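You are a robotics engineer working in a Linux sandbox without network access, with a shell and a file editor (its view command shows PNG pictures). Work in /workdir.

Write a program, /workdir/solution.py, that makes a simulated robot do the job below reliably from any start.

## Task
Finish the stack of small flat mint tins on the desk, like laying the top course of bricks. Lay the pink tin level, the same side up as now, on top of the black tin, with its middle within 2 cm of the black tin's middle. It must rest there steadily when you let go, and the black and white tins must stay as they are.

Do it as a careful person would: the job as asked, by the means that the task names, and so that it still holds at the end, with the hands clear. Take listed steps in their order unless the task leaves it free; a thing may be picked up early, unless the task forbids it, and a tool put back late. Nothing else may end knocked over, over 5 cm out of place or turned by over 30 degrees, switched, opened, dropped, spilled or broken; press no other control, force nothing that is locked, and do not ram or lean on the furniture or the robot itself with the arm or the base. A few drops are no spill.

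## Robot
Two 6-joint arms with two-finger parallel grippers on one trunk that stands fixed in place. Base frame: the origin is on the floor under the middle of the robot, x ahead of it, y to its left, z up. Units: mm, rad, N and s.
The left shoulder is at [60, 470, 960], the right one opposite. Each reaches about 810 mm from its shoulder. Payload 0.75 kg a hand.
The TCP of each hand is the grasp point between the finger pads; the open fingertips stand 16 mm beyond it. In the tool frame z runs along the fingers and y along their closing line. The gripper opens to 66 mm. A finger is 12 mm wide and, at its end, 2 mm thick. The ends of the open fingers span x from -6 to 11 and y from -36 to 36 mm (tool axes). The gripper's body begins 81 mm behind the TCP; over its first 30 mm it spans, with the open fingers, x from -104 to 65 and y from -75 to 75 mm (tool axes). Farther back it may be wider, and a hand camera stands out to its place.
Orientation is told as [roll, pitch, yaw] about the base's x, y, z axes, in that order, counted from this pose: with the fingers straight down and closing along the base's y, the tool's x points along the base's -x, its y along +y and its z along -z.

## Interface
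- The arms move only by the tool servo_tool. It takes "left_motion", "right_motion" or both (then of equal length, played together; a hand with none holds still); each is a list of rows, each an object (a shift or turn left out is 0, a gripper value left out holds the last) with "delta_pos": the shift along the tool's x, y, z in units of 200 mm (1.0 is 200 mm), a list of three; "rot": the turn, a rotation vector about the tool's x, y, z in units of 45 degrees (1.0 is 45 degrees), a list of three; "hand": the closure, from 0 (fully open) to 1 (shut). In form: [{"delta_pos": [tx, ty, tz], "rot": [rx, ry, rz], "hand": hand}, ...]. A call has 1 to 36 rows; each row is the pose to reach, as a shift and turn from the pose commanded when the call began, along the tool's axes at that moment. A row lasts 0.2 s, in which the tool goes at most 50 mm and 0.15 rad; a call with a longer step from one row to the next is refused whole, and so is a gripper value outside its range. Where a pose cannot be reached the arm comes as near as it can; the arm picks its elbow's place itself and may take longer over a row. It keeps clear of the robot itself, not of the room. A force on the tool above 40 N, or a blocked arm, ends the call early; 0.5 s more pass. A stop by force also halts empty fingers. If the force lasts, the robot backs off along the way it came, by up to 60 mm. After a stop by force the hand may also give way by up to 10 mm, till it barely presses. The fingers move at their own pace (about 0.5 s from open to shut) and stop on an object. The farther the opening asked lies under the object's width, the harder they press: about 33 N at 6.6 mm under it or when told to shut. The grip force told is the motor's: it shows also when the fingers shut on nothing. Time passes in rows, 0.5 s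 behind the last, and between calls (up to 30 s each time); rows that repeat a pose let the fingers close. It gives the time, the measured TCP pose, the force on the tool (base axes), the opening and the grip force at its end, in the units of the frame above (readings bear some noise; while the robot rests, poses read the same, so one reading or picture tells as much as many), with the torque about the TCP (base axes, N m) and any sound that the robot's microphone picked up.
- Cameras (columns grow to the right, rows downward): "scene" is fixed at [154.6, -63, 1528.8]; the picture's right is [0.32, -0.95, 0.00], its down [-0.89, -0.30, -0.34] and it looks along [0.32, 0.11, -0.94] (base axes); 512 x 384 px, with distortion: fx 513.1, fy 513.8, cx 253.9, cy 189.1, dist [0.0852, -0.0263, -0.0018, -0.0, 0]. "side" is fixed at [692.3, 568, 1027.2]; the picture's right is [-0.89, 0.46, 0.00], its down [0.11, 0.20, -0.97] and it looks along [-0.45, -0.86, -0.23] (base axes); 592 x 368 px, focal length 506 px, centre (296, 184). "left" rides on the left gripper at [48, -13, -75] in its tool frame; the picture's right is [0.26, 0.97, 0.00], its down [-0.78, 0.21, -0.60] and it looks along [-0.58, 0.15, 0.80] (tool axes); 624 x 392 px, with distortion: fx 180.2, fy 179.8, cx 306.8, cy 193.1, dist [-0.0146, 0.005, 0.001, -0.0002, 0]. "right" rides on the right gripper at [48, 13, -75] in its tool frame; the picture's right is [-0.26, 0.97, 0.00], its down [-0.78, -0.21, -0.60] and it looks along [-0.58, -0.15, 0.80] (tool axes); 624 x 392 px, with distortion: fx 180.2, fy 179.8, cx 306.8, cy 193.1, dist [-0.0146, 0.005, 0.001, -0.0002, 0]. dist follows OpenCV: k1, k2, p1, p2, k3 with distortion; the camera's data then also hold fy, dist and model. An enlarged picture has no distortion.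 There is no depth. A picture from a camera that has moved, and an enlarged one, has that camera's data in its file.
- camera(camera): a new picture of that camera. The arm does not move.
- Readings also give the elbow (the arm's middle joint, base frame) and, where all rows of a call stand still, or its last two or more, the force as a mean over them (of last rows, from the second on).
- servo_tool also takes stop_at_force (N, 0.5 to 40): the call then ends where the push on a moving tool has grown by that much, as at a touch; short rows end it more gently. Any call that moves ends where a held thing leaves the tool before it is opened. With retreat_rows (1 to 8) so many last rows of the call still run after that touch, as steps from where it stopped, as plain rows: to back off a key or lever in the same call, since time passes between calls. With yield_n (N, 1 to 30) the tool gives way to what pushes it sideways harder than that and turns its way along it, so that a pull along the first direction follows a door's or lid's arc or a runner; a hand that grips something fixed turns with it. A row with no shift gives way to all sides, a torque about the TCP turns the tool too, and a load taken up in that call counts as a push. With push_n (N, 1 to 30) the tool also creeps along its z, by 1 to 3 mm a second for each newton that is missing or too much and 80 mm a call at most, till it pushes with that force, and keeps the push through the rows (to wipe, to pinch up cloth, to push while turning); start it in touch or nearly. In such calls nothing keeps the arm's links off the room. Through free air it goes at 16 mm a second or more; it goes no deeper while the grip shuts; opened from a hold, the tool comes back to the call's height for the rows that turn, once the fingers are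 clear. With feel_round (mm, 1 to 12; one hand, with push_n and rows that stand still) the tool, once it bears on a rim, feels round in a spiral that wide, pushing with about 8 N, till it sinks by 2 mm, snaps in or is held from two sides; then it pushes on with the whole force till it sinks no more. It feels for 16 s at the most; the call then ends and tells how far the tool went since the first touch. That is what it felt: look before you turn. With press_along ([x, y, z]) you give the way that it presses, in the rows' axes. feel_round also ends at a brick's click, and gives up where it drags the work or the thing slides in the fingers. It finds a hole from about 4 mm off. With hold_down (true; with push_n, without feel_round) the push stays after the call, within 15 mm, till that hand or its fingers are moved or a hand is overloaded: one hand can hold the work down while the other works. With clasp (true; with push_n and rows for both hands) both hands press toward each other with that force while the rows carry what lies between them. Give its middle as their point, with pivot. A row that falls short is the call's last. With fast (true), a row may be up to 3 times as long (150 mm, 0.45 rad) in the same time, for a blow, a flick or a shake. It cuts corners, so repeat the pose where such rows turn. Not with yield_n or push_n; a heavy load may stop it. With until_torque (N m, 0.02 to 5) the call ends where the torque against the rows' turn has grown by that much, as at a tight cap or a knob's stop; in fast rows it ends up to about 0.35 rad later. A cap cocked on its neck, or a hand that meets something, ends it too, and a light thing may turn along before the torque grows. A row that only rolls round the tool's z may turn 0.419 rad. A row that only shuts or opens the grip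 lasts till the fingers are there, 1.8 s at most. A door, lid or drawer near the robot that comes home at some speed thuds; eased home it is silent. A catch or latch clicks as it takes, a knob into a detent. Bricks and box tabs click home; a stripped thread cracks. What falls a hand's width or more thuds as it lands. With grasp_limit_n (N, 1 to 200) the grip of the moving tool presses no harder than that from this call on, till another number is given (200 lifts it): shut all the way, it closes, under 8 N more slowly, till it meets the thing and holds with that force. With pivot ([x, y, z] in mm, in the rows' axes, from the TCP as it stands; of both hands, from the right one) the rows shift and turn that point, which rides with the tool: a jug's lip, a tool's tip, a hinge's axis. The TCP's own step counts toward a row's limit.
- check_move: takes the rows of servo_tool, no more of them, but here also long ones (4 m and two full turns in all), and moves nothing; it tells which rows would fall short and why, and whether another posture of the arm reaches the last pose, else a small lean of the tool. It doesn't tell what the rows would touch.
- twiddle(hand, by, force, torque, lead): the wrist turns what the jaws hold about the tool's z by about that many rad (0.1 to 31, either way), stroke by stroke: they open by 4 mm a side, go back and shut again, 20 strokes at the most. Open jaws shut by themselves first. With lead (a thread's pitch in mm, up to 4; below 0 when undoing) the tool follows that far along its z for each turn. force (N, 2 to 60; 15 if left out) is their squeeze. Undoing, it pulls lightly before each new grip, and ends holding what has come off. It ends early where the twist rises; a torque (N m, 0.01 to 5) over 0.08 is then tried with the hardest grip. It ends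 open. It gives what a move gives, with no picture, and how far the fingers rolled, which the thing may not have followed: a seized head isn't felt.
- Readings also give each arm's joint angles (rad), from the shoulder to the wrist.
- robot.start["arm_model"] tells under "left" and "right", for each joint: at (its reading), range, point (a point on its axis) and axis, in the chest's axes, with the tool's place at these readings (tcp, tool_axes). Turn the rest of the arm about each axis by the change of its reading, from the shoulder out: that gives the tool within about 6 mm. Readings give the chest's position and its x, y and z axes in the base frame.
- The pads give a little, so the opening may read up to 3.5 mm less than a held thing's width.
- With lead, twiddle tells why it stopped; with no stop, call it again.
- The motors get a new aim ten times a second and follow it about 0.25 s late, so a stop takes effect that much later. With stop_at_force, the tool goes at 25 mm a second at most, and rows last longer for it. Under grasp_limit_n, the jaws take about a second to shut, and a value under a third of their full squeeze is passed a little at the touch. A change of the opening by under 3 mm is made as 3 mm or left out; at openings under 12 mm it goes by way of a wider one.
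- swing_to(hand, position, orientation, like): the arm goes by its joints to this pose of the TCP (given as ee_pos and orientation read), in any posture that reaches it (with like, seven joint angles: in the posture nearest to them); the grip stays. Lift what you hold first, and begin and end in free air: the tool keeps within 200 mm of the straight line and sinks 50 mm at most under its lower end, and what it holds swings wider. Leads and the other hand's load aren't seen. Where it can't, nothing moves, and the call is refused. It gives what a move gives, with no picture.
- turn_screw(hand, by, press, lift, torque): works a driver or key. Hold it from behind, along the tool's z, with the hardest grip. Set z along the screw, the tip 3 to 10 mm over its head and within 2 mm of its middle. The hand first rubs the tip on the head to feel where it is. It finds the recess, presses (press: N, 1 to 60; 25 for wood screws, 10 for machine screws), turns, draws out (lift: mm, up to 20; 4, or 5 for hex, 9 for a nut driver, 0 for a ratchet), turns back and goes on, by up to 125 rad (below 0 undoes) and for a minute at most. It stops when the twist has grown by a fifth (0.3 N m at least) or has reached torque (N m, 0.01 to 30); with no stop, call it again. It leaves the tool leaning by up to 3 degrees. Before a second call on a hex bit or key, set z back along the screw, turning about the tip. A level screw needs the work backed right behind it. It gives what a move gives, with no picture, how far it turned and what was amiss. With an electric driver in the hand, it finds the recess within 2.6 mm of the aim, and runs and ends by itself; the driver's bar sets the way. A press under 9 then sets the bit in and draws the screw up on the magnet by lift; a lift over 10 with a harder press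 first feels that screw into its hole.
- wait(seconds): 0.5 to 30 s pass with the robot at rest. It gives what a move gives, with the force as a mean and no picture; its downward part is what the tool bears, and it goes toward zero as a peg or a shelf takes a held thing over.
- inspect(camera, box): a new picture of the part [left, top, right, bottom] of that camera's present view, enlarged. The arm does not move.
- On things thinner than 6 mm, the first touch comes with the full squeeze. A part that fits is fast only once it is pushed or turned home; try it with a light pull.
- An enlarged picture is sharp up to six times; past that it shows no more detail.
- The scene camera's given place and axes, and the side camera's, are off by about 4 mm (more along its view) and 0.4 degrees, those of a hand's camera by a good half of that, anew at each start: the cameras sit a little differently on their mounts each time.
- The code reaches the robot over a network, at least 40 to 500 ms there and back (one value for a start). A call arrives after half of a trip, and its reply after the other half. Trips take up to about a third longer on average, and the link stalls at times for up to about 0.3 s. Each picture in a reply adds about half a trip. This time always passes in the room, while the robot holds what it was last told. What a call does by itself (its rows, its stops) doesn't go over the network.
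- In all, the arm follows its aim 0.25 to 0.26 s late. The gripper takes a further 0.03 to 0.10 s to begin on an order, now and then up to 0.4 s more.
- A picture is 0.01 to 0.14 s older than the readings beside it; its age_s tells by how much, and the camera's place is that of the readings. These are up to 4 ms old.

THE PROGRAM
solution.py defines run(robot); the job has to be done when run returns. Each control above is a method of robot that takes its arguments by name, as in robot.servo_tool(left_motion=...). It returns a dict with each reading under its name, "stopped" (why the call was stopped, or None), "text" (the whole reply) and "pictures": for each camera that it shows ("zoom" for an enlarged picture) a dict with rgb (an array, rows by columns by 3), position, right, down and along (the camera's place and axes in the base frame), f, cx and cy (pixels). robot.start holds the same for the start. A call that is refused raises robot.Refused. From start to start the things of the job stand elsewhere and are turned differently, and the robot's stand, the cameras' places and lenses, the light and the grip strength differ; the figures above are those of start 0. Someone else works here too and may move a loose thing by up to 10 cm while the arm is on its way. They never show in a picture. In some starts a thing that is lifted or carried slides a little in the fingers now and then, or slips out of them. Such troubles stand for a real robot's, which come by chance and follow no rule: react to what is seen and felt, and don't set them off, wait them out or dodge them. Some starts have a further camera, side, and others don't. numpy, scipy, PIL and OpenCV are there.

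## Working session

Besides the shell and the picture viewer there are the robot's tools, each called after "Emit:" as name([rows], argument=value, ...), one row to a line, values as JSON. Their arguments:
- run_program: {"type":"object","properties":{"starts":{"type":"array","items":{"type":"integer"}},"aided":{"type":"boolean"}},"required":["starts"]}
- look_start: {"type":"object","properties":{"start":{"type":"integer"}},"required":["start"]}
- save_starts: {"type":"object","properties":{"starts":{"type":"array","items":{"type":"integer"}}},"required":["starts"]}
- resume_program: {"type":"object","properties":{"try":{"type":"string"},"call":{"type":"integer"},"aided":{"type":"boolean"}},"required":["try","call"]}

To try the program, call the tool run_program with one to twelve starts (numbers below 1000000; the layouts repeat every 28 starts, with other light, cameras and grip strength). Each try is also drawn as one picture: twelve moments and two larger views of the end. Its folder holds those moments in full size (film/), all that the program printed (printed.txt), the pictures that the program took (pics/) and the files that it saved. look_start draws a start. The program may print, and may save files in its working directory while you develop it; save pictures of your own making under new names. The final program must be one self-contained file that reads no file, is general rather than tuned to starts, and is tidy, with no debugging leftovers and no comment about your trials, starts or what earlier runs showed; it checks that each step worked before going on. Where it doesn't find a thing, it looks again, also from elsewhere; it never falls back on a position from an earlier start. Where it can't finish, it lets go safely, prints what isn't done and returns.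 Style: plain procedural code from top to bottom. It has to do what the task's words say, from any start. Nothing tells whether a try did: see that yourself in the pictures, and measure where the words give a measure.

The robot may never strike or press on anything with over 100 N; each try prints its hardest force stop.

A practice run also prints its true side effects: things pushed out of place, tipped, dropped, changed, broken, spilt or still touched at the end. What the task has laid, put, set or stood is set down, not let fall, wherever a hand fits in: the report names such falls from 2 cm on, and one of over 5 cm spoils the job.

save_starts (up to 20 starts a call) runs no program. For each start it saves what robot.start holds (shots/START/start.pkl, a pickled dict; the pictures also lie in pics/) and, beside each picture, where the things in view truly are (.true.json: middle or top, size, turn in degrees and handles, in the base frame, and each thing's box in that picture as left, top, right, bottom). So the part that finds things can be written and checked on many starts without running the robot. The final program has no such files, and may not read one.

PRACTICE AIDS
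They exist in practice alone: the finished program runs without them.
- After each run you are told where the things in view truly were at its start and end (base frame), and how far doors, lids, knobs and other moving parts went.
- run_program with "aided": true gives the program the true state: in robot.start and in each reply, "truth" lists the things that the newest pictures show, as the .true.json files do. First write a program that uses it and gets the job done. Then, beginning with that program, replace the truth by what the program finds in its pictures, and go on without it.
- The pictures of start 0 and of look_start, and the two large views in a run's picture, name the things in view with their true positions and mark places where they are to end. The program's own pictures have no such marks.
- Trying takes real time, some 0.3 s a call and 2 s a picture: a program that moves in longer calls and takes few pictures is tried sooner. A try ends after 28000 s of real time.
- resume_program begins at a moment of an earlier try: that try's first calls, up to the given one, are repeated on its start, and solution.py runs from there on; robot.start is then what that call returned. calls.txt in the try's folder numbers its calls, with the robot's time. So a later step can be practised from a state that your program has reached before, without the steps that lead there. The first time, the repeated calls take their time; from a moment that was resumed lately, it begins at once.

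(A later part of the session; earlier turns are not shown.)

Emit:
run_program(starts=[2,3,4,5,7,9,13,18], aided=true)

```text
start 2: the program ran to its end; ended at 62 s after 59 calls; force stops 0; side effects: none; picture: runs/004_start2/film.png
truly, at the start (base frame, mm): mint tin middle [431.0, 94.0, 732.0], turned 180.0 degrees; mint tin middle [530.0, -90.0, 746.0], turned 180.0 degrees; mint tin middle [530.0, -90.0, 732.0], turned 180.0 degrees; portable speaker volume dial middle [690.0, -19.0, 796.0], turned to 0.0 degrees (shut 0.0, open 180.0)
truly, at the end (base frame, mm): mint tin middle [437.0, 38.0, 732.0], turned -180.0 degrees; mint tin middle [530.0, -90.0, 746.0], turned 180.0 degrees; hair clip jaw middle [451.0, 610.0, 732.0], turned to -0.0 degrees (shut 0.0, open 30.0); hair clip middle [450.0, 610.0, 728.0], turned -150.0 degrees
truly, parts that move: portable speaker volume dial turns from 0 (shut) to 180 (open) degrees: 0 at the start, 0 to 0 on the way, 0 at the end; hair clip jaw turns from 0 (shut) to 30 (open) degrees: -0 at the start, -0 to -0 on the way, -0 at the end; portable speaker power button slides from 0 (shut) to 2 (open) mm: -0 at the start, -0 to -0 on the way, -0 at the end
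6.1 at [519.5 -94.8 814.2] err [0.1 0.1 0.9] [0. 0. 0.] F [-2.9, -1.8, -8.0] gap 66.0 0.0 q [0.586, 0.93, 0.0, 0.937, 0.325, 1.148, 2.039] None []
48 [0, 0, 12] right t 47.1 at [519.8 -94.6 825.8] err [ 0.3  0.2 -0.4] [-0.   -0.11  0.08] F [-5.4, -2.2, -8.0] gap 66.0 0.3 q [0.586, 0.916, 0.0, 0.927, 0.321, 1.173, 2.046] None []
49 [0, 0, -12] right t 48.1 at [523.  -93.1 826.4] err [ 3.2  1.5 12.6] [ 0.4  -0.87 -0.18] F [8.2, 6.4, -1.4] gap 66.0 0.1 q [0.586, 0.916, 0.0, 0.927, 0.321, 1.155, 2.044] None []
50 [0, 0, -12] right t 49.0 at [526.9 -90.5 827.4] err [ 3.9  2.6 13. ] [ 0.86 -1.13 -0.06] F [9.0, 5.7, 3.4] gap 66.0 0.1 q [0.586, 0.915, 0.0, 0.927, 0.325, 1.133, 2.037] None []
51 [0, 0, -12] right t 50.0 at [528.1 -89.7 820.2] err [1.2 0.8 4.8] [ 0.29 -0.32 -0.  ] F [7.2, 4.5, 5.4] gap 66.0 0.0 q [0.586, 0.925, 0.0, 0.934, 0.33, 1.11, 2.028] None []
52 [0, 0, -12] right t 51.0 at [527.5 -90.5 808.3] err [-0.6 -0.8  0.1] [-0.11  0.05  0.02] F [1.6, 1.1, 3.8] gap 66.0 0.0 q [0.586, 0.941, 0.0, 0.946, 0.333, 1.087, 2.016] None []
53 [-8, 0, 0] right t 52.0 at [516.9 -95.5 790.2] err [ -2.6  -5.  -18.1] [-0.86  1.35 -0.21] F [19.4, 13.8, -2.7] gap 66.0 0.1 q [0.59, 0.939, 0.0, 1.007, 0.337, 1.054, 2.012] None []
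54 [-8, 0, 0] right t 52.9 at [506.7 -97.3 783.4] err [-2.2 -1.8 -6.8] [-0.4   0.54 -0.04] F [24.2, 14.4, -5.8] gap 66.0 0.0 q [0.597, 0.922, 0.0, 1.066, 0.342, 1.023, 2.009] None []
55 [-8, 0, 0] right t 53.9 at [499.2 -95.9 784.5] err [0.5 1.4 1.1] [-0.06 -0.11  0.19] F [23.2, 15.9, -5.5] gap 66.0 0.1 q [0.607, 0.897, 0.0, 1.11, 0.344, 1.002, 2.009] None []
56 [8, 0, 0] right t 54.9 at [505.3 -92.5 793.9] err [-1.9  3.4  9.4] [ 0.63 -0.65  0.18] F [-15.0, -9.5, -1.6] gap 66.0 0.0 q [0.604, 0.899, 0.0, 1.075, 0.344, 1.021, 2.009] None []
57 [8, 0, 0] right t 55.9 at [516.7 -91.5 804.4] err [ 3.4  1.  10.5] [ 0.58 -0.81 -0.  ] F [-22.9, -14.2, 2.4] gap 66.0 0.2 q [0.595, 0.909, 0.0, 1.021, 0.34, 1.047, 2.009] None []
58 [8, 0, 0] right t 56.8 at [523.9 -91.3 803.9] err [-0.8  0.2 -0.5] [-0.    0.    0.11] F [-24.2, -15.4, 1.7] gap 66.0 0.2 q [0.588, 0.937, 0.0, 0.967, 0.337, 1.075, 2.011] None []
59 rel right t 58.4 at [523.  -92.5 878.7] err [ -0.9  -1.2 -25.2] [-1.26  1.95 -0.24] F [1.4, 0.9, -7.9] gap 66.0 0.1 q [0.586, 0.88, 0.0, 0.817, 0.305, 1.311, 2.096] None []
60 move right t 62.0 at [ 301.5 -380.1 1009.8] err [ 1.5 -0.1  9.8] [ 1.71 -1.89 -0.26] F [10.6, 5.2, 4.0] gap 66.0 0.0 q [0.344, -0.346, 0.0, 2.094, 0.016, 1.353, 0.344] None []

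start 3: the program ran to its end; ended at 77 s after 59 calls; force stops 0; side effects: none; picture: runs/004_start3/film.png
truly, at the start (base frame, mm): mint tin middle [480.0, 97.0, 732.0], turned 180.0 degrees; mint tin middle [480.0, -90.0, 746.0], turned 180.0 degrees; mint tin middle [480.0, -90.0, 732.0], turned 180.0 degrees; portable speaker volume dial middle [640.0, -19.0, 796.0], turned to 0.0 degrees (shut 0.0, open 180.0); computer mouse middle [680.0, 250.0, 746.0], turned -160.0 degrees; mouse mat middle [690.0, 220.0, 726.0], turned -176.0 degrees; portable speaker middle [680.0, -15.0, 754.0], turned -175.0 degrees
truly, at the end (base frame, mm): mint tin middle [480.0, 97.0, 732.0], turned 180.0 degrees; mint tin middle [480.0, -90.0, 746.0], turned 180.0 degrees; mint tin middle [480.0, -90.0, 732.0], turned 180.0 degrees
truly, parts that move: portable speaker volume dial turns from 0 (shut) to 180 (open) degrees: 0 at the start, 0 to 0 on the way, 0 at the end; hair clip jaw turns from 0 (shut) to 30 (open) degrees: -0 at the start, -0 to -0 on the way, -0 at the end; portable speaker power button slides from 0 (shut) to 2 (open) mm: -0 at the start, -0 to -0 on the way, -0 at the end
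[470.7 -95.5 816.1] err [-0.3 -0.4 -0.8] [-0.11  0.11 -0.08] F [-2.7, -1.7, -9.0] gap 66.0 0.1 q [0.641, 0.77, 0.0, 1.243, 0.337, 0.997, 2.053] None []
48 [0, 0, 12] right t 59.5 at [470.5 -95.4 828.7] err [-0.2  0.1  0.6] [-0.06  0.06  0.13] F [-3.5, -1.9, -8.7] gap 66.0 0.1 q [0.641, 0.75, 0.0, 1.236, 0.33, 1.021, 2.061] None []
49 [0, 0, -12] right t 60.6 at [473.7 -93.4 829.1] err [ 3.2  2.  12.4] [ 0.56 -0.93 -0.19] F [4.6, 3.6, -1.0] gap 66.0 0.1 q [0.641, 0.749, 0.0, 1.236, 0.332, 1.004, 2.059] None []
50 [0, 0, -12] right t 61.9 at [477.6 -90.5 830.1] err [ 3.9  2.9 13. ] [ 0.96 -1.2   0.1 ] F [3.4, 2.3, 3.7] gap 66.0 0.0 q [0.641, 0.749, 0.0, 1.236, 0.339, 0.979, 2.047] None []
51 [0, 0, -12] right t 63.1 at [478.2 -90.  821.3] err [0.6 0.5 3.2] [ 0.17 -0.27 -0.04] F [4.5, 4.6, 5.7] gap 66.0 0.0 q [0.641, 0.763, 0.0, 1.243, 0.346, 0.953, 2.035] None []
52 [0, 0, -12] right t 64.3 at [478.4 -90.  809.8] err [0.2 0.  0.5] [ 0.   -0.   -0.06] F [5.1, 3.6, 5.5] gap 66.0 0.2 q [0.641, 0.782, 0.0, 1.25, 0.351, 0.93, 2.026] None []
53 [-8, 0, 0] right t 65.5 at [469.7 -92.8 799. ] err [ -0.7  -2.8 -10.8] [-0.57  0.81 -0.11] F [12.2, 8.5, 0.7] gap 66.0 0.0 q [0.646, 0.782, 0.0, 1.288, 0.354, 0.908, 2.026] None []
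54 [-8, 0, 0] right t 66.7 at [459.4 -95.2 788.5] err [ -2.3  -2.4 -10.5] [-0.79  0.88  0.07] F [19.6, 13.7, -4.5] gap 66.0 0.0 q [0.654, 0.78, 0.0, 1.326, 0.358, 0.888, 2.026] None []
55 [-8, 0, 0] right t 68.0 at [451.5 -95.2 786. ] err [ 0.1  0.  -2.5] [-0.11  0.11  0.15] F [18.9, 13.4, -7.4] gap 66.0 0.1 q [0.665, 0.768, 0.0, 1.361, 0.361, 0.867, 2.026] None []
56 [8, 0, 0] right t 69.2 at [455.7 -94.9 789.9] err [-3.8  0.3  3.9] [ 0.23 -0.11 -0.15] F [-8.6, -4.7, -4.5] gap 66.0 0.1 q [0.66, 0.768, 0.0, 1.346, 0.361, 0.88, 2.026] None []
57 [8, 0, 0] right t 70.4 at [466.1 -92.2 801.3] err [ 2.4  2.7 11.4] [ 0.79 -0.88 -0.07] F [-15.9, -11.0, 0.4] gap 66.0 0.1 q [0.651, 0.768, 0.0, 1.306, 0.358, 0.902, 2.026] None []
58 [8, 0, 0] right t 71.6 at [474.4 -91.  805.2] err [0.3 1.2 3.9] [ 0.28 -0.38 -0.08] F [-17.9, -12.5, 2.3] gap 66.0 0.0 q [0.642, 0.782, 0.0, 1.267, 0.354, 0.922, 2.026] None []
59 rel right t 73.4 at [472.2 -93.  881.3] err [ -2.2  -2.  -23.9] [-1.41  1.91  0.37] F [-3.0, -1.8, -9.3] gap 66.0 0.0 q [0.642, 0.689, 0.0, 1.161, 0.309, 1.148, 2.112] None []
60 move right t 77.2 at [ 301.8 -377.8 1007.9] err [1.8 2.2 7.9] [ 1.49 -1.72 -0.26] F [12.3, 6.1, 2.5] gap 66.0 0.1 q [0.354, -0.339, 0.0, 2.094, 0.014, 1.349, 0.356] None []

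start 4: the program ran to its end; ended at 69 s after 59 calls; force stops 0; side effects: none; picture: runs/004_start4/film.png
truly, at the start (base frame, mm): mint tin middle [485.0, 129.0, 732.0], turned 180.0 degrees; mint tin middle [480.0, -90.0, 746.0], turned 180.0 degrees; mint tin middle [480.0, -90.0, 732.0], turned 180.0 degrees; computer mouse middle [680.0, 250.0, 746.0], turned -160.0 degrees; portable speaker volume dial middle [640.0, -19.0, 796.0], turned to 0.0 degrees (shut 0.0, open 180.0); mouse mat middle [690.0, 220.0, 726.0], turned -176.0 degrees; portable speaker middle [680.0, -15.0, 754.0], turned -175.0 degrees; portable speaker power button middle [740.0, -10.0, 786.0], slid to -0.0 (shut 0.0, open 2.0); laptop lid middle [736.0, 510.0, 859.0], turned to -0.0 degrees (shut 0.0, open 115.0); laptop middle [737.0, 510.0, 848.0], turned -90.0 degrees; laptop stand middle [729.0, 510.0, 789.0], turned -90.0 degrees; bottle cap middle [490.0, 650.0, 876.0], turned 180.0 degrees
truly, at the end (base frame, mm): mint tin middle [485.0, 129.0, 732.0], turned 180.0 degrees; mint tin middle [480.0, -90.0, 746.0], turned 180.0 degrees; mint tin middle [480.0, -90.0, 732.0], turned 180.0 degrees
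truly, parts that move: portable speaker volume dial turns from 0 (shut) to 180 (open) degrees: 0 at the start, 0 to 0 on the way, 0 at the end; portable speaker power button slides from 0 (shut) to 2 (open) mm: -0 at the start, -0 to -0 on the way, -0 at the end; laptop lid turns from 0 (shut) to 115 (open) degrees: -0 at the start, -0 to -0 on the way, -0 at the end; hair clip jaw turns from 0 (shut) to 30 (open) degrees: -0 at the start, -0 to -0 on the way, -0 at the end
1.8 at [470.4 -94.7 816.3] err [-0.1  0.  -0.3] [-0.06  0.    0.11] F [-2.2, -2.1, -8.7] gap 65.9 0.1 q [0.641, 0.771, 0.0, 1.241, 0.34, 0.998, 2.047] None []
48 [0, 0, 12] right t 52.9 at [470.3 -94.3 826.8] err [-0.1  0.4 -1.5] [ 0.   -0.    0.11] F [-1.7, -1.7, -9.0] gap 65.9 0.1 q [0.641, 0.756, 0.0, 1.23, 0.335, 1.023, 2.054] None []
49 [0, 0, -12] right t 54.0 at [473.5 -92.6 827.5] err [ 3.2  1.7 12.7] [ 0.45 -0.87 -0.12] F [14.9, 11.0, -1.7] gap 65.9 0.1 q [0.641, 0.756, 0.0, 1.23, 0.337, 1.007, 2.049] None []
50 [0, 0, -12] right t 55.0 at [475.2 -91.4 825.4] err [1.7 1.2 9.9] [ 0.74 -0.81  0.  ] F [9.0, 7.0, 2.3] gap 65.9 0.1 q [0.641, 0.756, 0.0, 1.243, 0.344, 0.977, 2.039] None []
51 [0, 0, -12] right t 56.1 at [477.3 -89.8 820.7] err [2.1 1.6 7.3] [ 0.46 -0.59 -0.1 ] F [1.9, 1.5, 5.9] gap 65.9 0.1 q [0.641, 0.764, 0.0, 1.243, 0.349, 0.956, 2.03] None []
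52 [0, 0, -12] right t 57.2 at [477.8 -89.5 809.9] err [0.5 0.3 1.2] [ 0.11 -0.11  0.08] F [4.8, 3.0, 6.4] gap 65.9 0.0 q [0.641, 0.782, 0.0, 1.25, 0.356, 0.93, 2.018] None []
53 [-8, 0, 0] right t 58.3 at [468.5 -92.4 798.2] err [ -1.3  -2.9 -11.7] [-0.8   0.86 -0.09] F [11.4, 7.4, -0.3] gap 65.9 0.1 q [0.646, 0.784, 0.0, 1.29, 0.36, 0.909, 2.018] None []
54 [-8, 0, 0] right t 59.4 at [458.2 -94.  787.7] err [ -2.3  -1.6 -10.5] [-0.68  0.76  0.15] F [18.1, 13.0, -5.3] gap 65.9 0.1 q [0.658, 0.782, 0.0, 1.326, 0.36, 0.888, 2.019] None []
55 [-8, 0, 0] right t 60.5 at [448.8 -94.1 784.4] err [-1.4 -0.1 -3.3] [-0.29  0.16 -0.06] F [19.3, 13.6, -7.6] gap 65.9 0.1 q [0.668, 0.77, 0.0, 1.367, 0.363, 0.866, 2.021] None []
56 [8, 0, 0] right t 61.6 at [453.6 -92.2 790.2] err [-3.2  1.9  5.8] [ 0.46 -0.27  0.02] F [-8.7, -6.3, -5.0] gap 65.9 0.1 q [0.665, 0.77, 0.0, 1.344, 0.363, 0.88, 2.021] None []
57 [8, 0, 0] right t 62.7 at [464.3 -90.5 800.9] err [ 2.7  1.7 10.7] [ 0.68 -0.87 -0.13] F [-16.4, -9.5, 0.9] gap 65.9 0.1 q [0.654, 0.77, 0.0, 1.306, 0.36, 0.901, 2.021] None []
58 [8, 0, 0] right t 63.8 at [474.  -89.6 805.2] err [1.7 0.9 4.3] [ 0.34 -0.27  0.02] F [-19.4, -12.8, 2.3] gap 65.9 0.1 q [0.644, 0.784, 0.0, 1.262, 0.356, 0.925, 2.021] None []
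59 rel right t 65.5 at [471.4 -92.8 880.1] err [ -2.6  -3.2 -25.1] [-1.59  2.01  0.12] F [-3.3, -1.2, -9.6] gap 65.9 0.1 q [0.642, 0.691, 0.0, 1.162, 0.311, 1.148, 2.107] None []
60 move right t 69.2 at [ 301.8 -375.6 1008.7] err [1.8 4.4 8.7] [ 1.89 -1.72 -0.26] F [13.1, 6.8, 2.0] gap 65.9 0.0 q [0.356, -0.339, 0.0, 2.091, 0.021, 1.349, 0.356] None []

start 5: the program ran to its end; ended at 67 s after 59 calls; force stops 0; side effects: none; picture: runs/004_start5/film.png
truly, at the start (base frame, mm): mint tin middle [602.0, 166.0, 732.0], turned 180.0 degrees; mint tin middle [530.0, -90.0, 746.0], turned 180.0 degrees; mint tin middle [530.0, -90.0, 732.0], turned 180.0 degrees; portable speaker volume dial middle [690.0, -19.0, 796.0], turned to 0.0 degrees (shut 0.0, open 180.0); portable speaker middle [730.0, -15.0, 754.0], turned -175.0 degrees; computer mouse middle [730.0, 250.0, 746.0], turned -160.0 degrees; portable speaker power button middle [790.0, -10.0, 786.0], slid to -0.0 (shut 0.0, open 2.0)
truly, at the end (base frame, mm): mint tin middle [602.0, 166.0, 732.0], turned 180.0 degrees; mint tin middle [530.0, -90.0, 746.0], turned 180.0 degrees
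truly, parts that move: portable speaker volume dial turns from 0 (shut) to 180 (open) degrees: 0 at the start, 0 to 0 on the way, 0 at the end; portable speaker power button slides from 0 (shut) to 2 (open) mm: -0 at the start, -0 to -0 on the way, -0 at the end; hair clip jaw turns from 0 (shut) to 30 (open) degrees: -0 at the start, -0 to -0 on the way, -0 at the end; laptop lid turns from 0 (shut) to 115 (open) degrees: -0 at the start, -0 to -0 on the way, -0 at the end
523.6 -96.  814.1] err [ 0.2  0.2 -0.1] [-0.11  0.11  0.04] F [0.3, 1.6, -7.4] gap 66.0 0.1 q [0.581, 0.937, 0.0, 0.927, 0.326, 1.148, 2.039] None []
48 [0, 0, 12] right t 50.8 at [523.1 -96.5 827.9] err [-0.5 -0.5  1.8] [ 0.11 -0.22 -0.19] F [4.6, 3.5, -8.6] gap 66.0 0.0 q [0.581, 0.913, 0.0, 0.925, 0.323, 1.171, 2.049] None []
49 [0, 0, -12] right t 51.9 at [526.4 -94.9 828.7] err [ 3.3  1.6 12.8] [ 0.51 -0.87 -0.24] F [11.2, 7.5, -0.7] gap 66.0 0.2 q [0.581, 0.913, 0.0, 0.923, 0.323, 1.154, 2.047] None []
50 [0, 0, -12] right t 52.9 at [529.1 -93.1 827.5] err [ 2.7  1.8 10.8] [ 0.62 -0.92  0.07] F [8.2, 5.4, 3.1] gap 66.0 0.0 q [0.581, 0.915, 0.0, 0.929, 0.325, 1.131, 2.039] None []
51 [0, 0, -12] right t 54.0 at [530.3 -92.3 821.5] err [1.2 0.8 6. ] [ 0.23 -0.48  0.05] F [2.2, 1.4, 4.8] gap 66.0 0.0 q [0.581, 0.922, 0.0, 0.937, 0.33, 1.107, 2.028] None []
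52 [0, 0, -12] right t 55.0 at [530.2 -92.2 809.4] err [-0.1  0.1 -0.1] [-0.    0.   -0.06] F [2.4, 1.3, 5.6] gap 66.0 0.0 q [0.581, 0.937, 0.0, 0.946, 0.333, 1.08, 2.021] None []
53 [-8, 0, 0] right t 56.1 at [519.1 -96.8 789.8] err [ -3.1  -4.6 -19.6] [-0.96  1.52 -0.2 ] F [16.8, 9.7, -3.6] gap 66.0 0.0 q [0.585, 0.939, 0.0, 1.009, 0.339, 1.047, 2.018] None []
54 [-8, 0, 0] right t 57.1 at [509.2 -97.6 782.6] err [-1.9 -0.8 -7.2] [-0.51  0.6   0.03] F [21.1, 13.3, -7.9] gap 66.0 0.1 q [0.593, 0.925, 0.0, 1.061, 0.34, 1.021, 2.016] None []
55 [-8, 0, 0] right t 58.2 at [501.  -97.6 783.4] err [-0.2  0.   0.8] [-0.   -0.11  0.02] F [20.9, 13.4, -6.7] gap 66.0 0.1 q [0.604, 0.899, 0.0, 1.112, 0.344, 0.995, 2.014] None []
56 [8, 0, 0] right t 59.2 at [508.5 -94.6 794.3] err [-0.5  3.  10.9] [ 0.79 -0.82  0.18] F [-10.3, -5.4, -2.7] gap 66.0 0.0 q [0.599, 0.899, 0.0, 1.075, 0.344, 1.016, 2.014] None []
57 [8, 0, 0] right t 60.3 at [518.7 -92.9 805.5] err [ 2.2  1.7 11.2] [ 0.63 -0.92 -0.04] F [-18.8, -12.2, 2.3] gap 66.0 0.1 q [0.59, 0.906, 0.0, 1.025, 0.342, 1.04, 2.012] None []
58 [8, 0, 0] right t 61.3 at [526.9 -92.7 805.9] err [0.2 0.2 0.4] [0.   0.05 0.31] F [-20.3, -13.3, 2.2] gap 66.0 0.1 q [0.583, 0.934, 0.0, 0.965, 0.339, 1.072, 2.012] None []
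59 rel right t 63.0 at [525.3 -94.5 875.8] err [ -1.6  -1.8 -30.1] [-1.42  2.06 -0.08] F [-0.1, 0.1, -7.7] gap 66.0 0.1 q [0.581, 0.881, 0.0, 0.824, 0.307, 1.299, 2.094] None []
60 move right t 66.7 at [ 298.6 -378.3 1011.8] err [-1.4  1.7 11.8] [ 1.6  -1.72 -0.26] F [10.7, 5.3, 0.9] gap 66.0 0.1 q [0.354, -0.353, 0.0, 2.093, 0.016, 1.365, 0.354] None []

start 7: the program ran to its end; ended at 62 s after 59 calls; force stops 0; side effects: none; picture: runs/004_start7/film.png
truly, at the start (base frame, mm): mint tin middle [546.0, 137.0, 732.0], turned 180.0 degrees; mint tin middle [530.0, -90.0, 746.0], turned 180.0 degrees; mint tin middle [530.0, -90.0, 732.0], turned 180.0 degrees; portable speaker volume dial middle [690.0, -19.0, 796.0], turned to 0.0 degrees (shut 0.0, open 180.0); computer mouse middle [730.0, 250.0, 746.0], turned -160.0 degrees; mouse mat middle [740.0, 220.0, 726.0], turned -176.0 degrees; portable speaker middle [730.0, -15.0, 754.0], turned -175.0 degrees
truly, at the end (base frame, mm): mint tin middle [546.0, 137.0, 732.0], turned 180.0 degrees; mint tin middle [530.0, -90.0, 746.0], turned 180.0 degrees
truly, parts that move: portable speaker volume dial turns from 0 (shut) to 180 (open) degrees: 0 at the start, 0 to 0 on the way, 0 at the end; hair clip jaw turns from 0 (shut) to 30 (open) degrees: -0 at the start, -0 to -0 on the way, -0 at the end; portable speaker power button slides from 0 (shut) to 2 (open) mm: -0 at the start, -0 to -0 on the way, -0 at the end; laptop lid turns from 0 (shut) to 115 (open) degrees: -0 at the start, -0 to -0 on the way, -0 at the end
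.2] err [-0.4  0.1 -0.9] [-0.11  0.    0.11] F [-3.0, -1.6, -9.2] gap 65.9 0.1 q [0.588, 0.939, 0.0, 0.927, 0.318, 1.154, 2.053] None []
48 [0, 0, 12] right t 47.2 at [520.9 -94.6 823.7] err [ 0.5 -0.1 -0.5] [ 0.11 -0.   -0.  ] F [0.9, 0.0, -8.4] gap 65.9 0.1 q [0.588, 0.925, 0.0, 0.916, 0.314, 1.176, 2.063] None []
49 [0, 0, -12] right t 48.2 at [522.5 -94.1 821.8] err [ 1.6  0.5 10.1] [ 0.28 -0.71 -0.18] F [24.3, 16.5, -3.0] gap 65.9 0.0 q [0.588, 0.923, 0.0, 0.925, 0.314, 1.155, 2.058] None []
50 [0, 0, -12] right t 49.1 at [525.6 -92.1 822.5] err [ 3.1  2.  12.7] [ 0.56 -0.93 -0.03] F [10.1, 4.5, 0.4] gap 65.9 0.0 q [0.588, 0.923, 0.0, 0.925, 0.316, 1.138, 2.051] None []
51 [0, 0, -12] right t 50.1 at [529.  -89.9 821.8] err [ 3.4  2.2 11.3] [ 0.74 -1.03 -0.02] F [2.4, 1.7, 6.0] gap 65.9 0.1 q [0.588, 0.927, 0.0, 0.925, 0.319, 1.115, 2.044] None []
52 [0, 0, -12] right t 51.1 at [529.5 -89.3 809.5] err [ 0.5  0.6 -0.3] [-0.   -0.05  0.1 ] F [5.8, 4.1, 5.0] gap 65.9 0.1 q [0.588, 0.946, 0.0, 0.929, 0.325, 1.093, 2.035] None []
53 [-8, 0, 0] right t 52.1 at [518.5 -93.1 792.3] err [ -3.   -3.8 -17.2] [-1.02  1.47 -0.12] F [19.0, 12.1, -1.4] gap 65.9 0.1 q [0.593, 0.946, 0.0, 0.986, 0.328, 1.065, 2.032] None []
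54 [-8, 0, 0] right t 53.1 at [507.6 -95.  782.1] err [ -2.9  -1.9 -10.2] [-0.56  0.77 -0.03] F [25.1, 16.6, -6.4] gap 65.9 0.1 q [0.602, 0.934, 0.0, 1.045, 0.332, 1.033, 2.03] None []
55 [-8, 0, 0] right t 54.0 at [500.7 -95.5 782.3] err [ 1.1 -0.5  0.2] [-0.   -0.11 -0.04] F [24.3, 15.4, -7.2] gap 65.9 0.1 q [0.609, 0.909, 0.0, 1.094, 0.335, 1.007, 2.028] None []
56 [8, 0, 0] right t 55.0 at [507.2 -91.2 793.1] err [-1.5  4.3 10.8] [ 0.68 -0.66  0.24] F [-13.2, -8.2, -2.5] gap 65.9 0.0 q [0.607, 0.909, 0.0, 1.058, 0.335, 1.028, 2.028] None []
57 [8, 0, 0] right t 56.0 at [517.4 -89.2 804.4] err [ 2.2  2.  11.3] [ 0.8  -1.03  0.1 ] F [-23.7, -14.6, 2.3] gap 65.9 0.0 q [0.599, 0.915, 0.0, 1.007, 0.332, 1.052, 2.028] None []
58 [8, 0, 0] right t 57.0 at [524.5 -89.2 805.1] err [-0.9  0.   0.7] [0.   0.   0.06] F [-24.3, -16.3, 2.8] gap 65.9 0.0 q [0.592, 0.941, 0.0, 0.955, 0.328, 1.08, 2.028] None []
59 rel right t 58.6 at [522.3 -90.8 878. ] err [ -2.2  -1.6 -27.1] [-1.59  2.29 -0.14] F [-2.5, -0.7, -9.0] gap 65.9 0.0 q [0.592, 0.888, 0.0, 0.803, 0.298, 1.319, 2.114] None []
60 move right t 62.1 at [ 302.8 -379.8 1005.7] err [2.8 0.2 5.7] [ 1.83 -1.78  0.03] F [12.2, 6.0, 2.1] gap 65.9 0.0 q [0.342, -0.337, 0.0, 2.101, 0.019, 1.339, 0.337] None []

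start 9: the program ran to its end; ended at 68 s after 59 calls; force stops 0; side effects: none; picture: runs/004_start9/film.png
truly, at the start (base frame, mm): mint tin middle [500.0, 193.0, 732.0], turned -180.0 degrees; mint tin middle [480.0, -90.0, 746.0], turned -180.0 degrees; mint tin middle [480.0, -90.0, 732.0], turned -180.0 degrees; portable speaker volume dial middle [640.0, -18.0, 796.0], turned to 0.0 degrees (shut 0.0, open 180.0); computer mouse middle [680.0, 250.0, 746.0], turned -160.0 degrees; mouse mat middle [690.0, 220.0, 726.0], turned -176.0 degrees; portable speaker middle [680.0, -15.0, 754.0], turned -175.0 degrees; bottle cap middle [490.0, 650.0, 876.0], turned 180.0 degrees; hair clip jaw middle [401.0, 610.0, 732.0], turned to -0.0 degrees (shut 0.0, open 30.0); hair clip middle [400.0, 610.0, 728.0], turned -150.0 degrees; laptop lid middle [736.0, 510.0, 859.0], turned to -0.0 degrees (shut 0.0, open 115.0); drinking bottle middle [490.0, 650.0, 806.0], turned 180.0 degrees; laptop middle [737.0, 510.0, 848.0], turned -90.0 degrees; portable speaker power button middle [740.0, -10.0, 786.0], slid to -0.0 (shut 0.0, open 2.0); laptop stand middle [729.0, 510.0, 789.0], turned -90.0 degrees
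truly, at the end (base frame, mm): mint tin middle [500.0, 193.0, 732.0], turned -180.0 degrees; mint tin middle [480.0, -90.0, 746.0], turned -180.0 degrees; bottle cap middle [490.0, 650.0, 876.0], turned 180.0 degrees; drinking bottle middle [490.0, 650.0, 806.0], turned 180.0 degrees; cup lid middle [410.0, 770.0, 894.0], turned 180.0 degrees; mint tin middle [480.0, -90.0, 732.0], turned -180.0 degrees; takeaway cup middle [410.0, 770.0, 805.0], turned 180.0 degrees
truly, parts that move: portable speaker volume dial turns from 0 (shut) to 180 (open) degrees: 0 at the start, 0 to 0 on the way, 0 at the end; hair clip jaw turns from 0 (shut) to 30 (open) degrees: -0 at the start, -0 to -0 on the way, -0 at the end; laptop lid turns from 0 (shut) to 115 (open) degrees: -0 at the start, -0 to -0 on the way, -0 at the end; portable speaker power button slides from 0 (shut) to 2 (open) mm: -0 at the start, -0 to -0 on the way, -0 at the end
-96.4 818.6] err [ 0.3  0.2 -0.1] [ 0.    0.11 -0.02] F [-1.7, -0.9, -8.1] gap 65.9 0.1 q [0.634, 0.768, 0.0, 1.237, 0.342, 1.002, 2.042] None []
48 [0, 0, 12] right t 51.5 at [472.1 -97.  830.8] err [-1.  -0.6  0.2] [-0.   -0.    0.11] F [-1.3, -0.2, -9.5] gap 65.9 0.1 q [0.634, 0.745, 0.0, 1.237, 0.339, 1.023, 2.049] None []
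49 [0, 0, -12] right t 52.6 at [474.7 -95.6 831.4] err [ 2.6  1.4 12.6] [ 0.39 -0.82 -0.22] F [-5.8, -5.4, -1.2] gap 65.9 0.1 q [0.634, 0.745, 0.0, 1.237, 0.339, 1.009, 2.047] None []
50 [0, 0, -12] right t 53.7 at [478.9 -92.7 832.5] err [ 4.2  2.9 13.1] [ 0.85 -1.14  0.06] F [-4.9, -3.9, 4.4] gap 65.9 0.0 q [0.634, 0.745, 0.0, 1.237, 0.344, 0.983, 2.037] None []
51 [0, 0, -12] right t 54.8 at [479.7 -92.3 822.9] err [0.8 0.4 2.4] [ 0.23 -0.38 -0.08] F [4.9, 2.3, 5.4] gap 65.9 0.0 q [0.634, 0.759, 0.0, 1.246, 0.351, 0.955, 2.026] None []
52 [0, 0, -12] right t 55.8 at [480.3 -91.9 810. ] err [ 0.6  0.4 -0.9] [ 0.11 -0.   -0.11] F [3.8, 2.9, 5.7] gap 65.9 0.1 q [0.634, 0.782, 0.0, 1.25, 0.358, 0.93, 2.014] None []
53 [-8, 0, 0] right t 56.9 at [469.2 -94.3 798.2] err [ -3.1  -2.4 -11.8] [-0.8   1.03  0.08] F [11.9, 8.1, 0.0] gap 65.9 0.1 q [0.642, 0.78, 0.0, 1.295, 0.361, 0.908, 2.014] None []
54 [-8, 0, 0] right t 58.0 at [458.5 -96.5 787.4] err [ -2.7  -2.2 -10.8] [-0.62  0.76 -0.02] F [17.9, 12.5, -7.0] gap 65.9 0.0 q [0.651, 0.778, 0.0, 1.337, 0.367, 0.883, 2.014] None []
55 [-8, 0, 0] right t 59.0 at [451.3 -97.2 786.5] err [ 0.8 -0.7 -0.9] [-0.11  0.06  0.02] F [17.5, 12.8, -6.6] gap 65.9 0.0 q [0.66, 0.761, 0.0, 1.374, 0.37, 0.862, 2.012] None []
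56 [8, 0, 0] right t 60.1 at [454.8 -95.3 791.1] err [-4.5  1.9  4.6] [ 0.4  -0.28 -0.04] F [-7.8, -4.9, -4.4] gap 65.9 0.1 q [0.656, 0.763, 0.0, 1.356, 0.37, 0.874, 2.014] None []
57 [8, 0, 0] right t 61.2 at [466.3 -93.4 802.3] err [ 3.5  1.9 11.2] [ 0.68 -0.87  0.04] F [-15.1, -9.5, 0.5] gap 65.9 0.0 q [0.646, 0.763, 0.0, 1.312, 0.367, 0.899, 2.012] None []
58 [8, 0, 0] right t 62.2 at [475.2 -93.2 806.3] err [0.9 0.2 4. ] [ 0.23 -0.27 -0.1 ] F [-17.4, -12.3, 2.4] gap 65.9 0.1 q [0.635, 0.777, 0.0, 1.274, 0.363, 0.92, 2.012] None []
59 rel right t 63.9 at [472.6 -96.1 882.8] err [ -2.6  -2.9 -23.5] [-1.36  1.85  0.24] F [-2.1, -1.0, -8.6] gap 65.9 0.0 q [0.635, 0.681, 0.0, 1.175, 0.316, 1.145, 2.098] None []
60 move right t 67.6 at [ 301.  -376.2 1008.4] err [1.  3.8 8.4] [ 1.72 -1.61 -0.21] F [7.3, 4.0, -0.5] gap 65.9 0.0 q [0.358, -0.339, 0.0, 2.093, 0.019, 1.353, 0.356] None []

start 13: the program ran to its end; ended at 62 s after 59 calls; force stops 0; side effects: none; picture: runs/004_start13/film.png
truly, at the start (base frame, mm): mint tin middle [509.0, 199.0, 732.0], turned -180.0 degrees; mint tin middle [530.0, -90.0, 746.0], turned -180.0 degrees; mint tin middle [530.0, -90.0, 732.0], turned -180.0 degrees; portable speaker volume dial middle [690.0, -18.0, 796.0], turned to 0.0 degrees (shut 0.0, open 180.0); computer mouse middle [730.0, 250.0, 746.0], turned -160.0 degrees; mouse mat middle [740.0, 220.0, 726.0], turned -176.0 degrees; portable speaker middle [730.0, -15.0, 754.0], turned -175.0 degrees; bottle cap middle [540.0, 650.0, 876.0], turned 180.0 degrees; hair clip jaw middle [451.0, 610.0, 732.0], turned to -0.0 degrees (shut 0.0, open 30.0); hair clip middle [450.0, 610.0, 728.0], turned -150.0 degrees; portable speaker power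 button middle [790.0, -10.0, 786.0], slid to -0.0 (shut 0.0, open 2.0); drinking bottle middle [540.0, 650.0, 806.0], turned 180.0 degrees; laptop lid middle [786.0, 510.0, 859.0], turned to -0.0 degrees (shut 0.0, open 115.0); laptop middle [787.0, 510.0, 848.0], turned -90.0 degrees; laptop stand middle [779.0, 510.0, 789.0], turned -90.0 degrees
truly, at the end (base frame, mm): mint tin middle [509.0, 199.0, 732.0], turned -180.0 degrees; mint tin middle [530.0, -90.0, 746.0], turned -180.0 degrees; bottle cap middle [540.0, 650.0, 876.0], turned 180.0 degrees; drinking bottle middle [540.0, 650.0, 806.0], turned 180.0 degrees; cup lid middle [460.0, 770.0, 894.0], turned 180.0 degrees
truly, parts that move: portable speaker volume dial turns from 0 (shut) to 180 (open) degrees: 0 at the start, 0 to 0 on the way, 0 at the end; hair clip jaw turns from 0 (shut) to 30 (open) degrees: -0 at the start, -0 to -0 on the way, -0 at the end; portable speaker power button slides from 0 (shut) to 2 (open) mm: -0 at the start, -0 to -0 on the way, -0 at the end; laptop lid turns from 0 (shut) to 115 (open) degrees: -0 at the start, -0 to -0 on the way, -0 at the end
 right t 46.3 at [521.6 -96.1 812.8] err [-0.6 -0.3 -1.1] [-0.17  0.22  0.02] F [0.0, -1.5, -8.5] gap 65.9 0.0 q [0.583, 0.937, 0.0, 0.93, 0.325, 1.152, 2.04] None []
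48 [0, 0, 12] right t 47.3 at [521.7 -96.4 824.8] err [ 0.1 -0.3  0. ] [0. 0. 0.] F [-0.9, -0.4, -9.6] gap 65.9 0.0 q [0.583, 0.922, 0.0, 0.918, 0.321, 1.178, 2.049] None []
49 [0, 0, -12] right t 48.3 at [524.5 -94.7 825.1] err [ 2.8  1.7 12.3] [ 0.39 -0.76 -0.2 ] F [5.4, 3.6, -2.7] gap 65.9 0.0 q [0.583, 0.922, 0.0, 0.918, 0.323, 1.162, 2.047] None []
50 [0, 0, -12] right t 49.2 at [527.6 -92.9 824.8] err [ 3.1  1.8 11.7] [ 0.57 -1.08  0.14] F [4.2, 3.8, 1.8] gap 65.9 0.1 q [0.583, 0.922, 0.0, 0.922, 0.325, 1.141, 2.037] None []
51 [0, 0, -12] right t 50.2 at [529.9 -91.4 822.3] err [2.3 1.5 9.5] [ 0.63 -0.7  -0.02] F [5.0, 3.1, 6.1] gap 65.9 0.1 q [0.583, 0.925, 0.0, 0.929, 0.328, 1.117, 2.028] None []
52 [0, 0, -12] right t 51.2 at [530.  -91.6 811.2] err [ 0.1 -0.2  0.9] [ 0.   -0.11  0.02] F [4.7, 3.3, 5.8] gap 65.9 0.0 q [0.583, 0.939, 0.0, 0.935, 0.332, 1.093, 2.019] None []
53 [-8, 0, 0] right t 52.2 at [520.7 -96.  794.4] err [ -1.3  -4.4 -16.8] [-0.92  1.3  -0.23] F [16.8, 9.7, -1.4] gap 65.9 0.0 q [0.585, 0.941, 0.0, 0.993, 0.337, 1.063, 2.014] None []
54 [-8, 0, 0] right t 53.2 at [509.3 -97.9 782.1] err [ -3.4  -1.9 -12.3] [-0.62  0.98  0.05] F [24.8, 15.2, -7.1] gap 65.9 0.0 q [0.593, 0.934, 0.0, 1.047, 0.34, 1.035, 2.012] None []
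55 [-8, 0, 0] right t 54.1 at [501.1 -97.4 782.6] err [-0.2  0.5  0.5] [0. 0. 0.] F [24.0, 14.8, -7.7] gap 65.9 0.1 q [0.602, 0.908, 0.0, 1.098, 0.346, 1.009, 2.011] None []
56 [8, 0, 0] right t 55.1 at [508.2 -93.6 793.5] err [-0.9  3.8 10.9] [ 0.85 -0.87  0.22] F [-12.0, -7.8, -2.1] gap 65.9 0.0 q [0.6, 0.906, 0.0, 1.063, 0.346, 1.026, 2.011] None []
57 [8, 0, 0] right t 56.1 at [518.4 -91.4 806.5] err [ 2.2  2.2 13. ] [ 0.69 -1.02 -0.02] F [-22.5, -14.3, 2.3] gap 65.9 0.0 q [0.592, 0.909, 0.0, 1.012, 0.342, 1.052, 2.011] None []
58 [8, 0, 0] right t 57.1 at [527.6 -92.1 806.1] err [ 1.2 -0.7 -0.4] [0. 0. 0.] F [-24.1, -15.2, 2.4] gap 65.9 0.1 q [0.583, 0.941, 0.0, 0.951, 0.337, 1.084, 2.012] None []
59 rel right t 58.7 at [524.5 -94.3 877.8] err [ -3.1  -2.2 -28.3] [-1.54  2.17 -0.04] F [-1.0, -1.4, -8.2] gap 65.9 0.0 q [0.583, 0.881, 0.0, 0.819, 0.307, 1.311, 2.096] None []
60 move right t 62.3 at [ 300.3 -377.6 1007.7] err [0.3 2.4 7.7] [ 1.6  -1.89 -0.2 ] F [13.1, 6.3, 1.9] gap 65.9 0.1 q [0.354, -0.346, 0.0, 2.101, 0.016, 1.346, 0.354] None []

start 18: the program ran to its end; ended at 90 s after 59 calls; force stops 0; side effects: none; picture: runs/004_start18/film.png
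truly, at the start (base frame, mm): mint tin middle [422.0, 169.0, 732.0], turned 180.0 degrees; mint tin middle [480.0, -90.0, 746.0], turned 180.0 degrees; mint tin middle [480.0, -90.0, 732.0], turned 180.0 degrees; portable speaker volume dial middle [640.0, -19.0, 796.0], turned to 0.0 degrees (shut 0.0, open 180.0); portable speaker middle [680.0, -15.0, 754.0], turned -175.0 degrees; computer mouse middle [680.0, 250.0, 746.0], turned -160.0 degrees; portable speaker power button middle [740.0, -10.0, 786.0], slid to -0.0 (shut 0.0, open 2.0); mouse mat middle [690.0, 220.0, 726.0], turned -176.0 degrees; bottle cap middle [490.0, 650.0, 876.0], turned 180.0 degrees; laptop lid middle [736.0, 510.0, 859.0], turned to -0.0 degrees (shut 0.0, open 115.0)
truly, at the end (base frame, mm): mint tin middle [422.0, 169.0, 732.0], turned 180.0 degrees; mint tin middle [480.0, -90.0, 746.0], turned 180.0 degrees; mint tin middle [480.0, -90.0, 732.0], turned 180.0 degrees
truly, parts that move: portable speaker volume dial turns from 0 (shut) to 180 (open) degrees: 0 at the start, 0 to 0 on the way, 0 at the end; portable speaker power button slides from 0 (shut) to 2 (open) mm: -0 at the start, -0 to -0 on the way, -0 at the end; laptop lid turns from 0 (shut) to 115 (open) degrees: -0 at the start, -0 to -0 on the way, -0 at the end; hair clip jaw turns from 0 (shut) to 30 (open) degrees: -0 at the start, -0 to -0 on the way, -0 at the end
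[469.9 -94.7 818.8] err [-1.  -0.3  0.2] [ 0.06  0.05 -0.1 ] F [1.9, 0.5, -8.7] gap 66.0 0.1 q [0.641, 0.757, 0.0, 1.258, 0.34, 0.981, 2.046] None []
48 [0, 0, 12] right t 69.8 at [470.7 -94.  830.9] err [0.8 0.7 0.1] [-0.11  0.16  0.06] F [0.8, -0.3, -8.4] gap 66.0 0.0 q [0.641, 0.742, 0.0, 1.243, 0.335, 1.011, 2.058] None []
49 [0, 0, -12] right t 71.2 at [473.7 -92.3 831.5] err [ 3.   1.7 12.6] [ 0.56 -0.98 -0.16] F [11.9, 8.4, -1.1] gap 66.0 0.0 q [0.641, 0.742, 0.0, 1.244, 0.337, 0.991, 2.053] None []
50 [0, 0, -12] right t 72.6 at [476.1 -90.4 830.8] err [ 2.4  1.9 11.3] [ 0.68 -0.87  0.09] F [5.7, 3.8, 5.1] gap 66.0 0.0 q [0.641, 0.742, 0.0, 1.25, 0.342, 0.969, 2.04] None []
51 [0, 0, -12] right t 74.0 at [477.5 -89.9 822.9] err [1.4 0.5 4.1] [ 0.23 -0.38 -0.14] F [2.9, 1.5, 5.7] gap 66.0 0.0 q [0.641, 0.756, 0.0, 1.255, 0.347, 0.944, 2.032] None []
52 [0, 0, -12] right t 75.4 at [477.7 -89.2 811.5] err [0.2 0.7 0.6] [ 0.06 -0.   -0.  ] F [3.9, 1.9, 5.6] gap 66.0 0.1 q [0.642, 0.775, 0.0, 1.258, 0.353, 0.922, 2.023] None []
53 [-8, 0, 0] right t 77.0 at [467.8 -91.6 800.2] err [ -1.9  -2.4 -11.3] [-0.68  0.97  0.06] F [10.3, 6.6, -1.2] gap 66.0 0.0 q [0.649, 0.775, 0.0, 1.299, 0.358, 0.901, 2.021] None []
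54 [-8, 0, 0] right t 78.3 at [456.6 -94.1 788.8] err [ -3.2  -2.5 -11.4] [-0.8   0.93  0.15] F [17.0, 11.7, -6.6] gap 66.0 0.1 q [0.66, 0.775, 0.0, 1.339, 0.361, 0.88, 2.021] None []
55 [-8, 0, 0] right t 79.7 at [448.1 -93.5 788.1] err [-0.5  0.6 -0.7] [-0.   -0.05  0.04] F [16.3, 12.0, -6.3] gap 66.0 0.0 q [0.67, 0.756, 0.0, 1.377, 0.365, 0.857, 2.023] None []
56 [8, 0, 0] right t 81.2 at [454.9 -90.3 796.4] err [-1.2  3.2  8.3] [ 0.63 -0.6   0.14] F [-7.9, -5.3, -1.7] gap 66.0 0.1 q [0.667, 0.756, 0.0, 1.347, 0.365, 0.874, 2.021] None []
57 [8, 0, 0] right t 82.5 at [464.5 -88.5 806.5] err [ 1.6  1.8 10.1] [ 0.69 -0.76 -0.1 ] F [-15.0, -10.2, 1.1] gap 66.0 0.0 q [0.656, 0.756, 0.0, 1.312, 0.361, 0.892, 2.021] None []
58 [8, 0, 0] right t 83.9 at [472.5 -88.3 807.7] err [0.  0.2 1.2] [ 0.11 -0.11 -0.15] F [-16.2, -10.8, 2.9] gap 66.0 0.1 q [0.648, 0.773, 0.0, 1.274, 0.358, 0.913, 2.021] None []
59 rel right t 85.9 at [471.1 -90.4 883.7] err [ -1.4  -2.1 -24. ] [-1.49  1.79  0.46] F [-1.3, 1.1, -8.2] gap 66.0 0.0 q [0.646, 0.684, 0.0, 1.164, 0.311, 1.141, 2.105] None []
60 move right t 90.0 at [ 298.5 -380.3 1007.5] err [-1.5 -0.3  7.5] [ 1.6  -1.44 -0.27] F [10.5, 5.4, 2.2] gap 66.0 0.1 q [0.346, -0.349, 0.0, 2.105, 0.019, 1.353, 0.346] None []
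```

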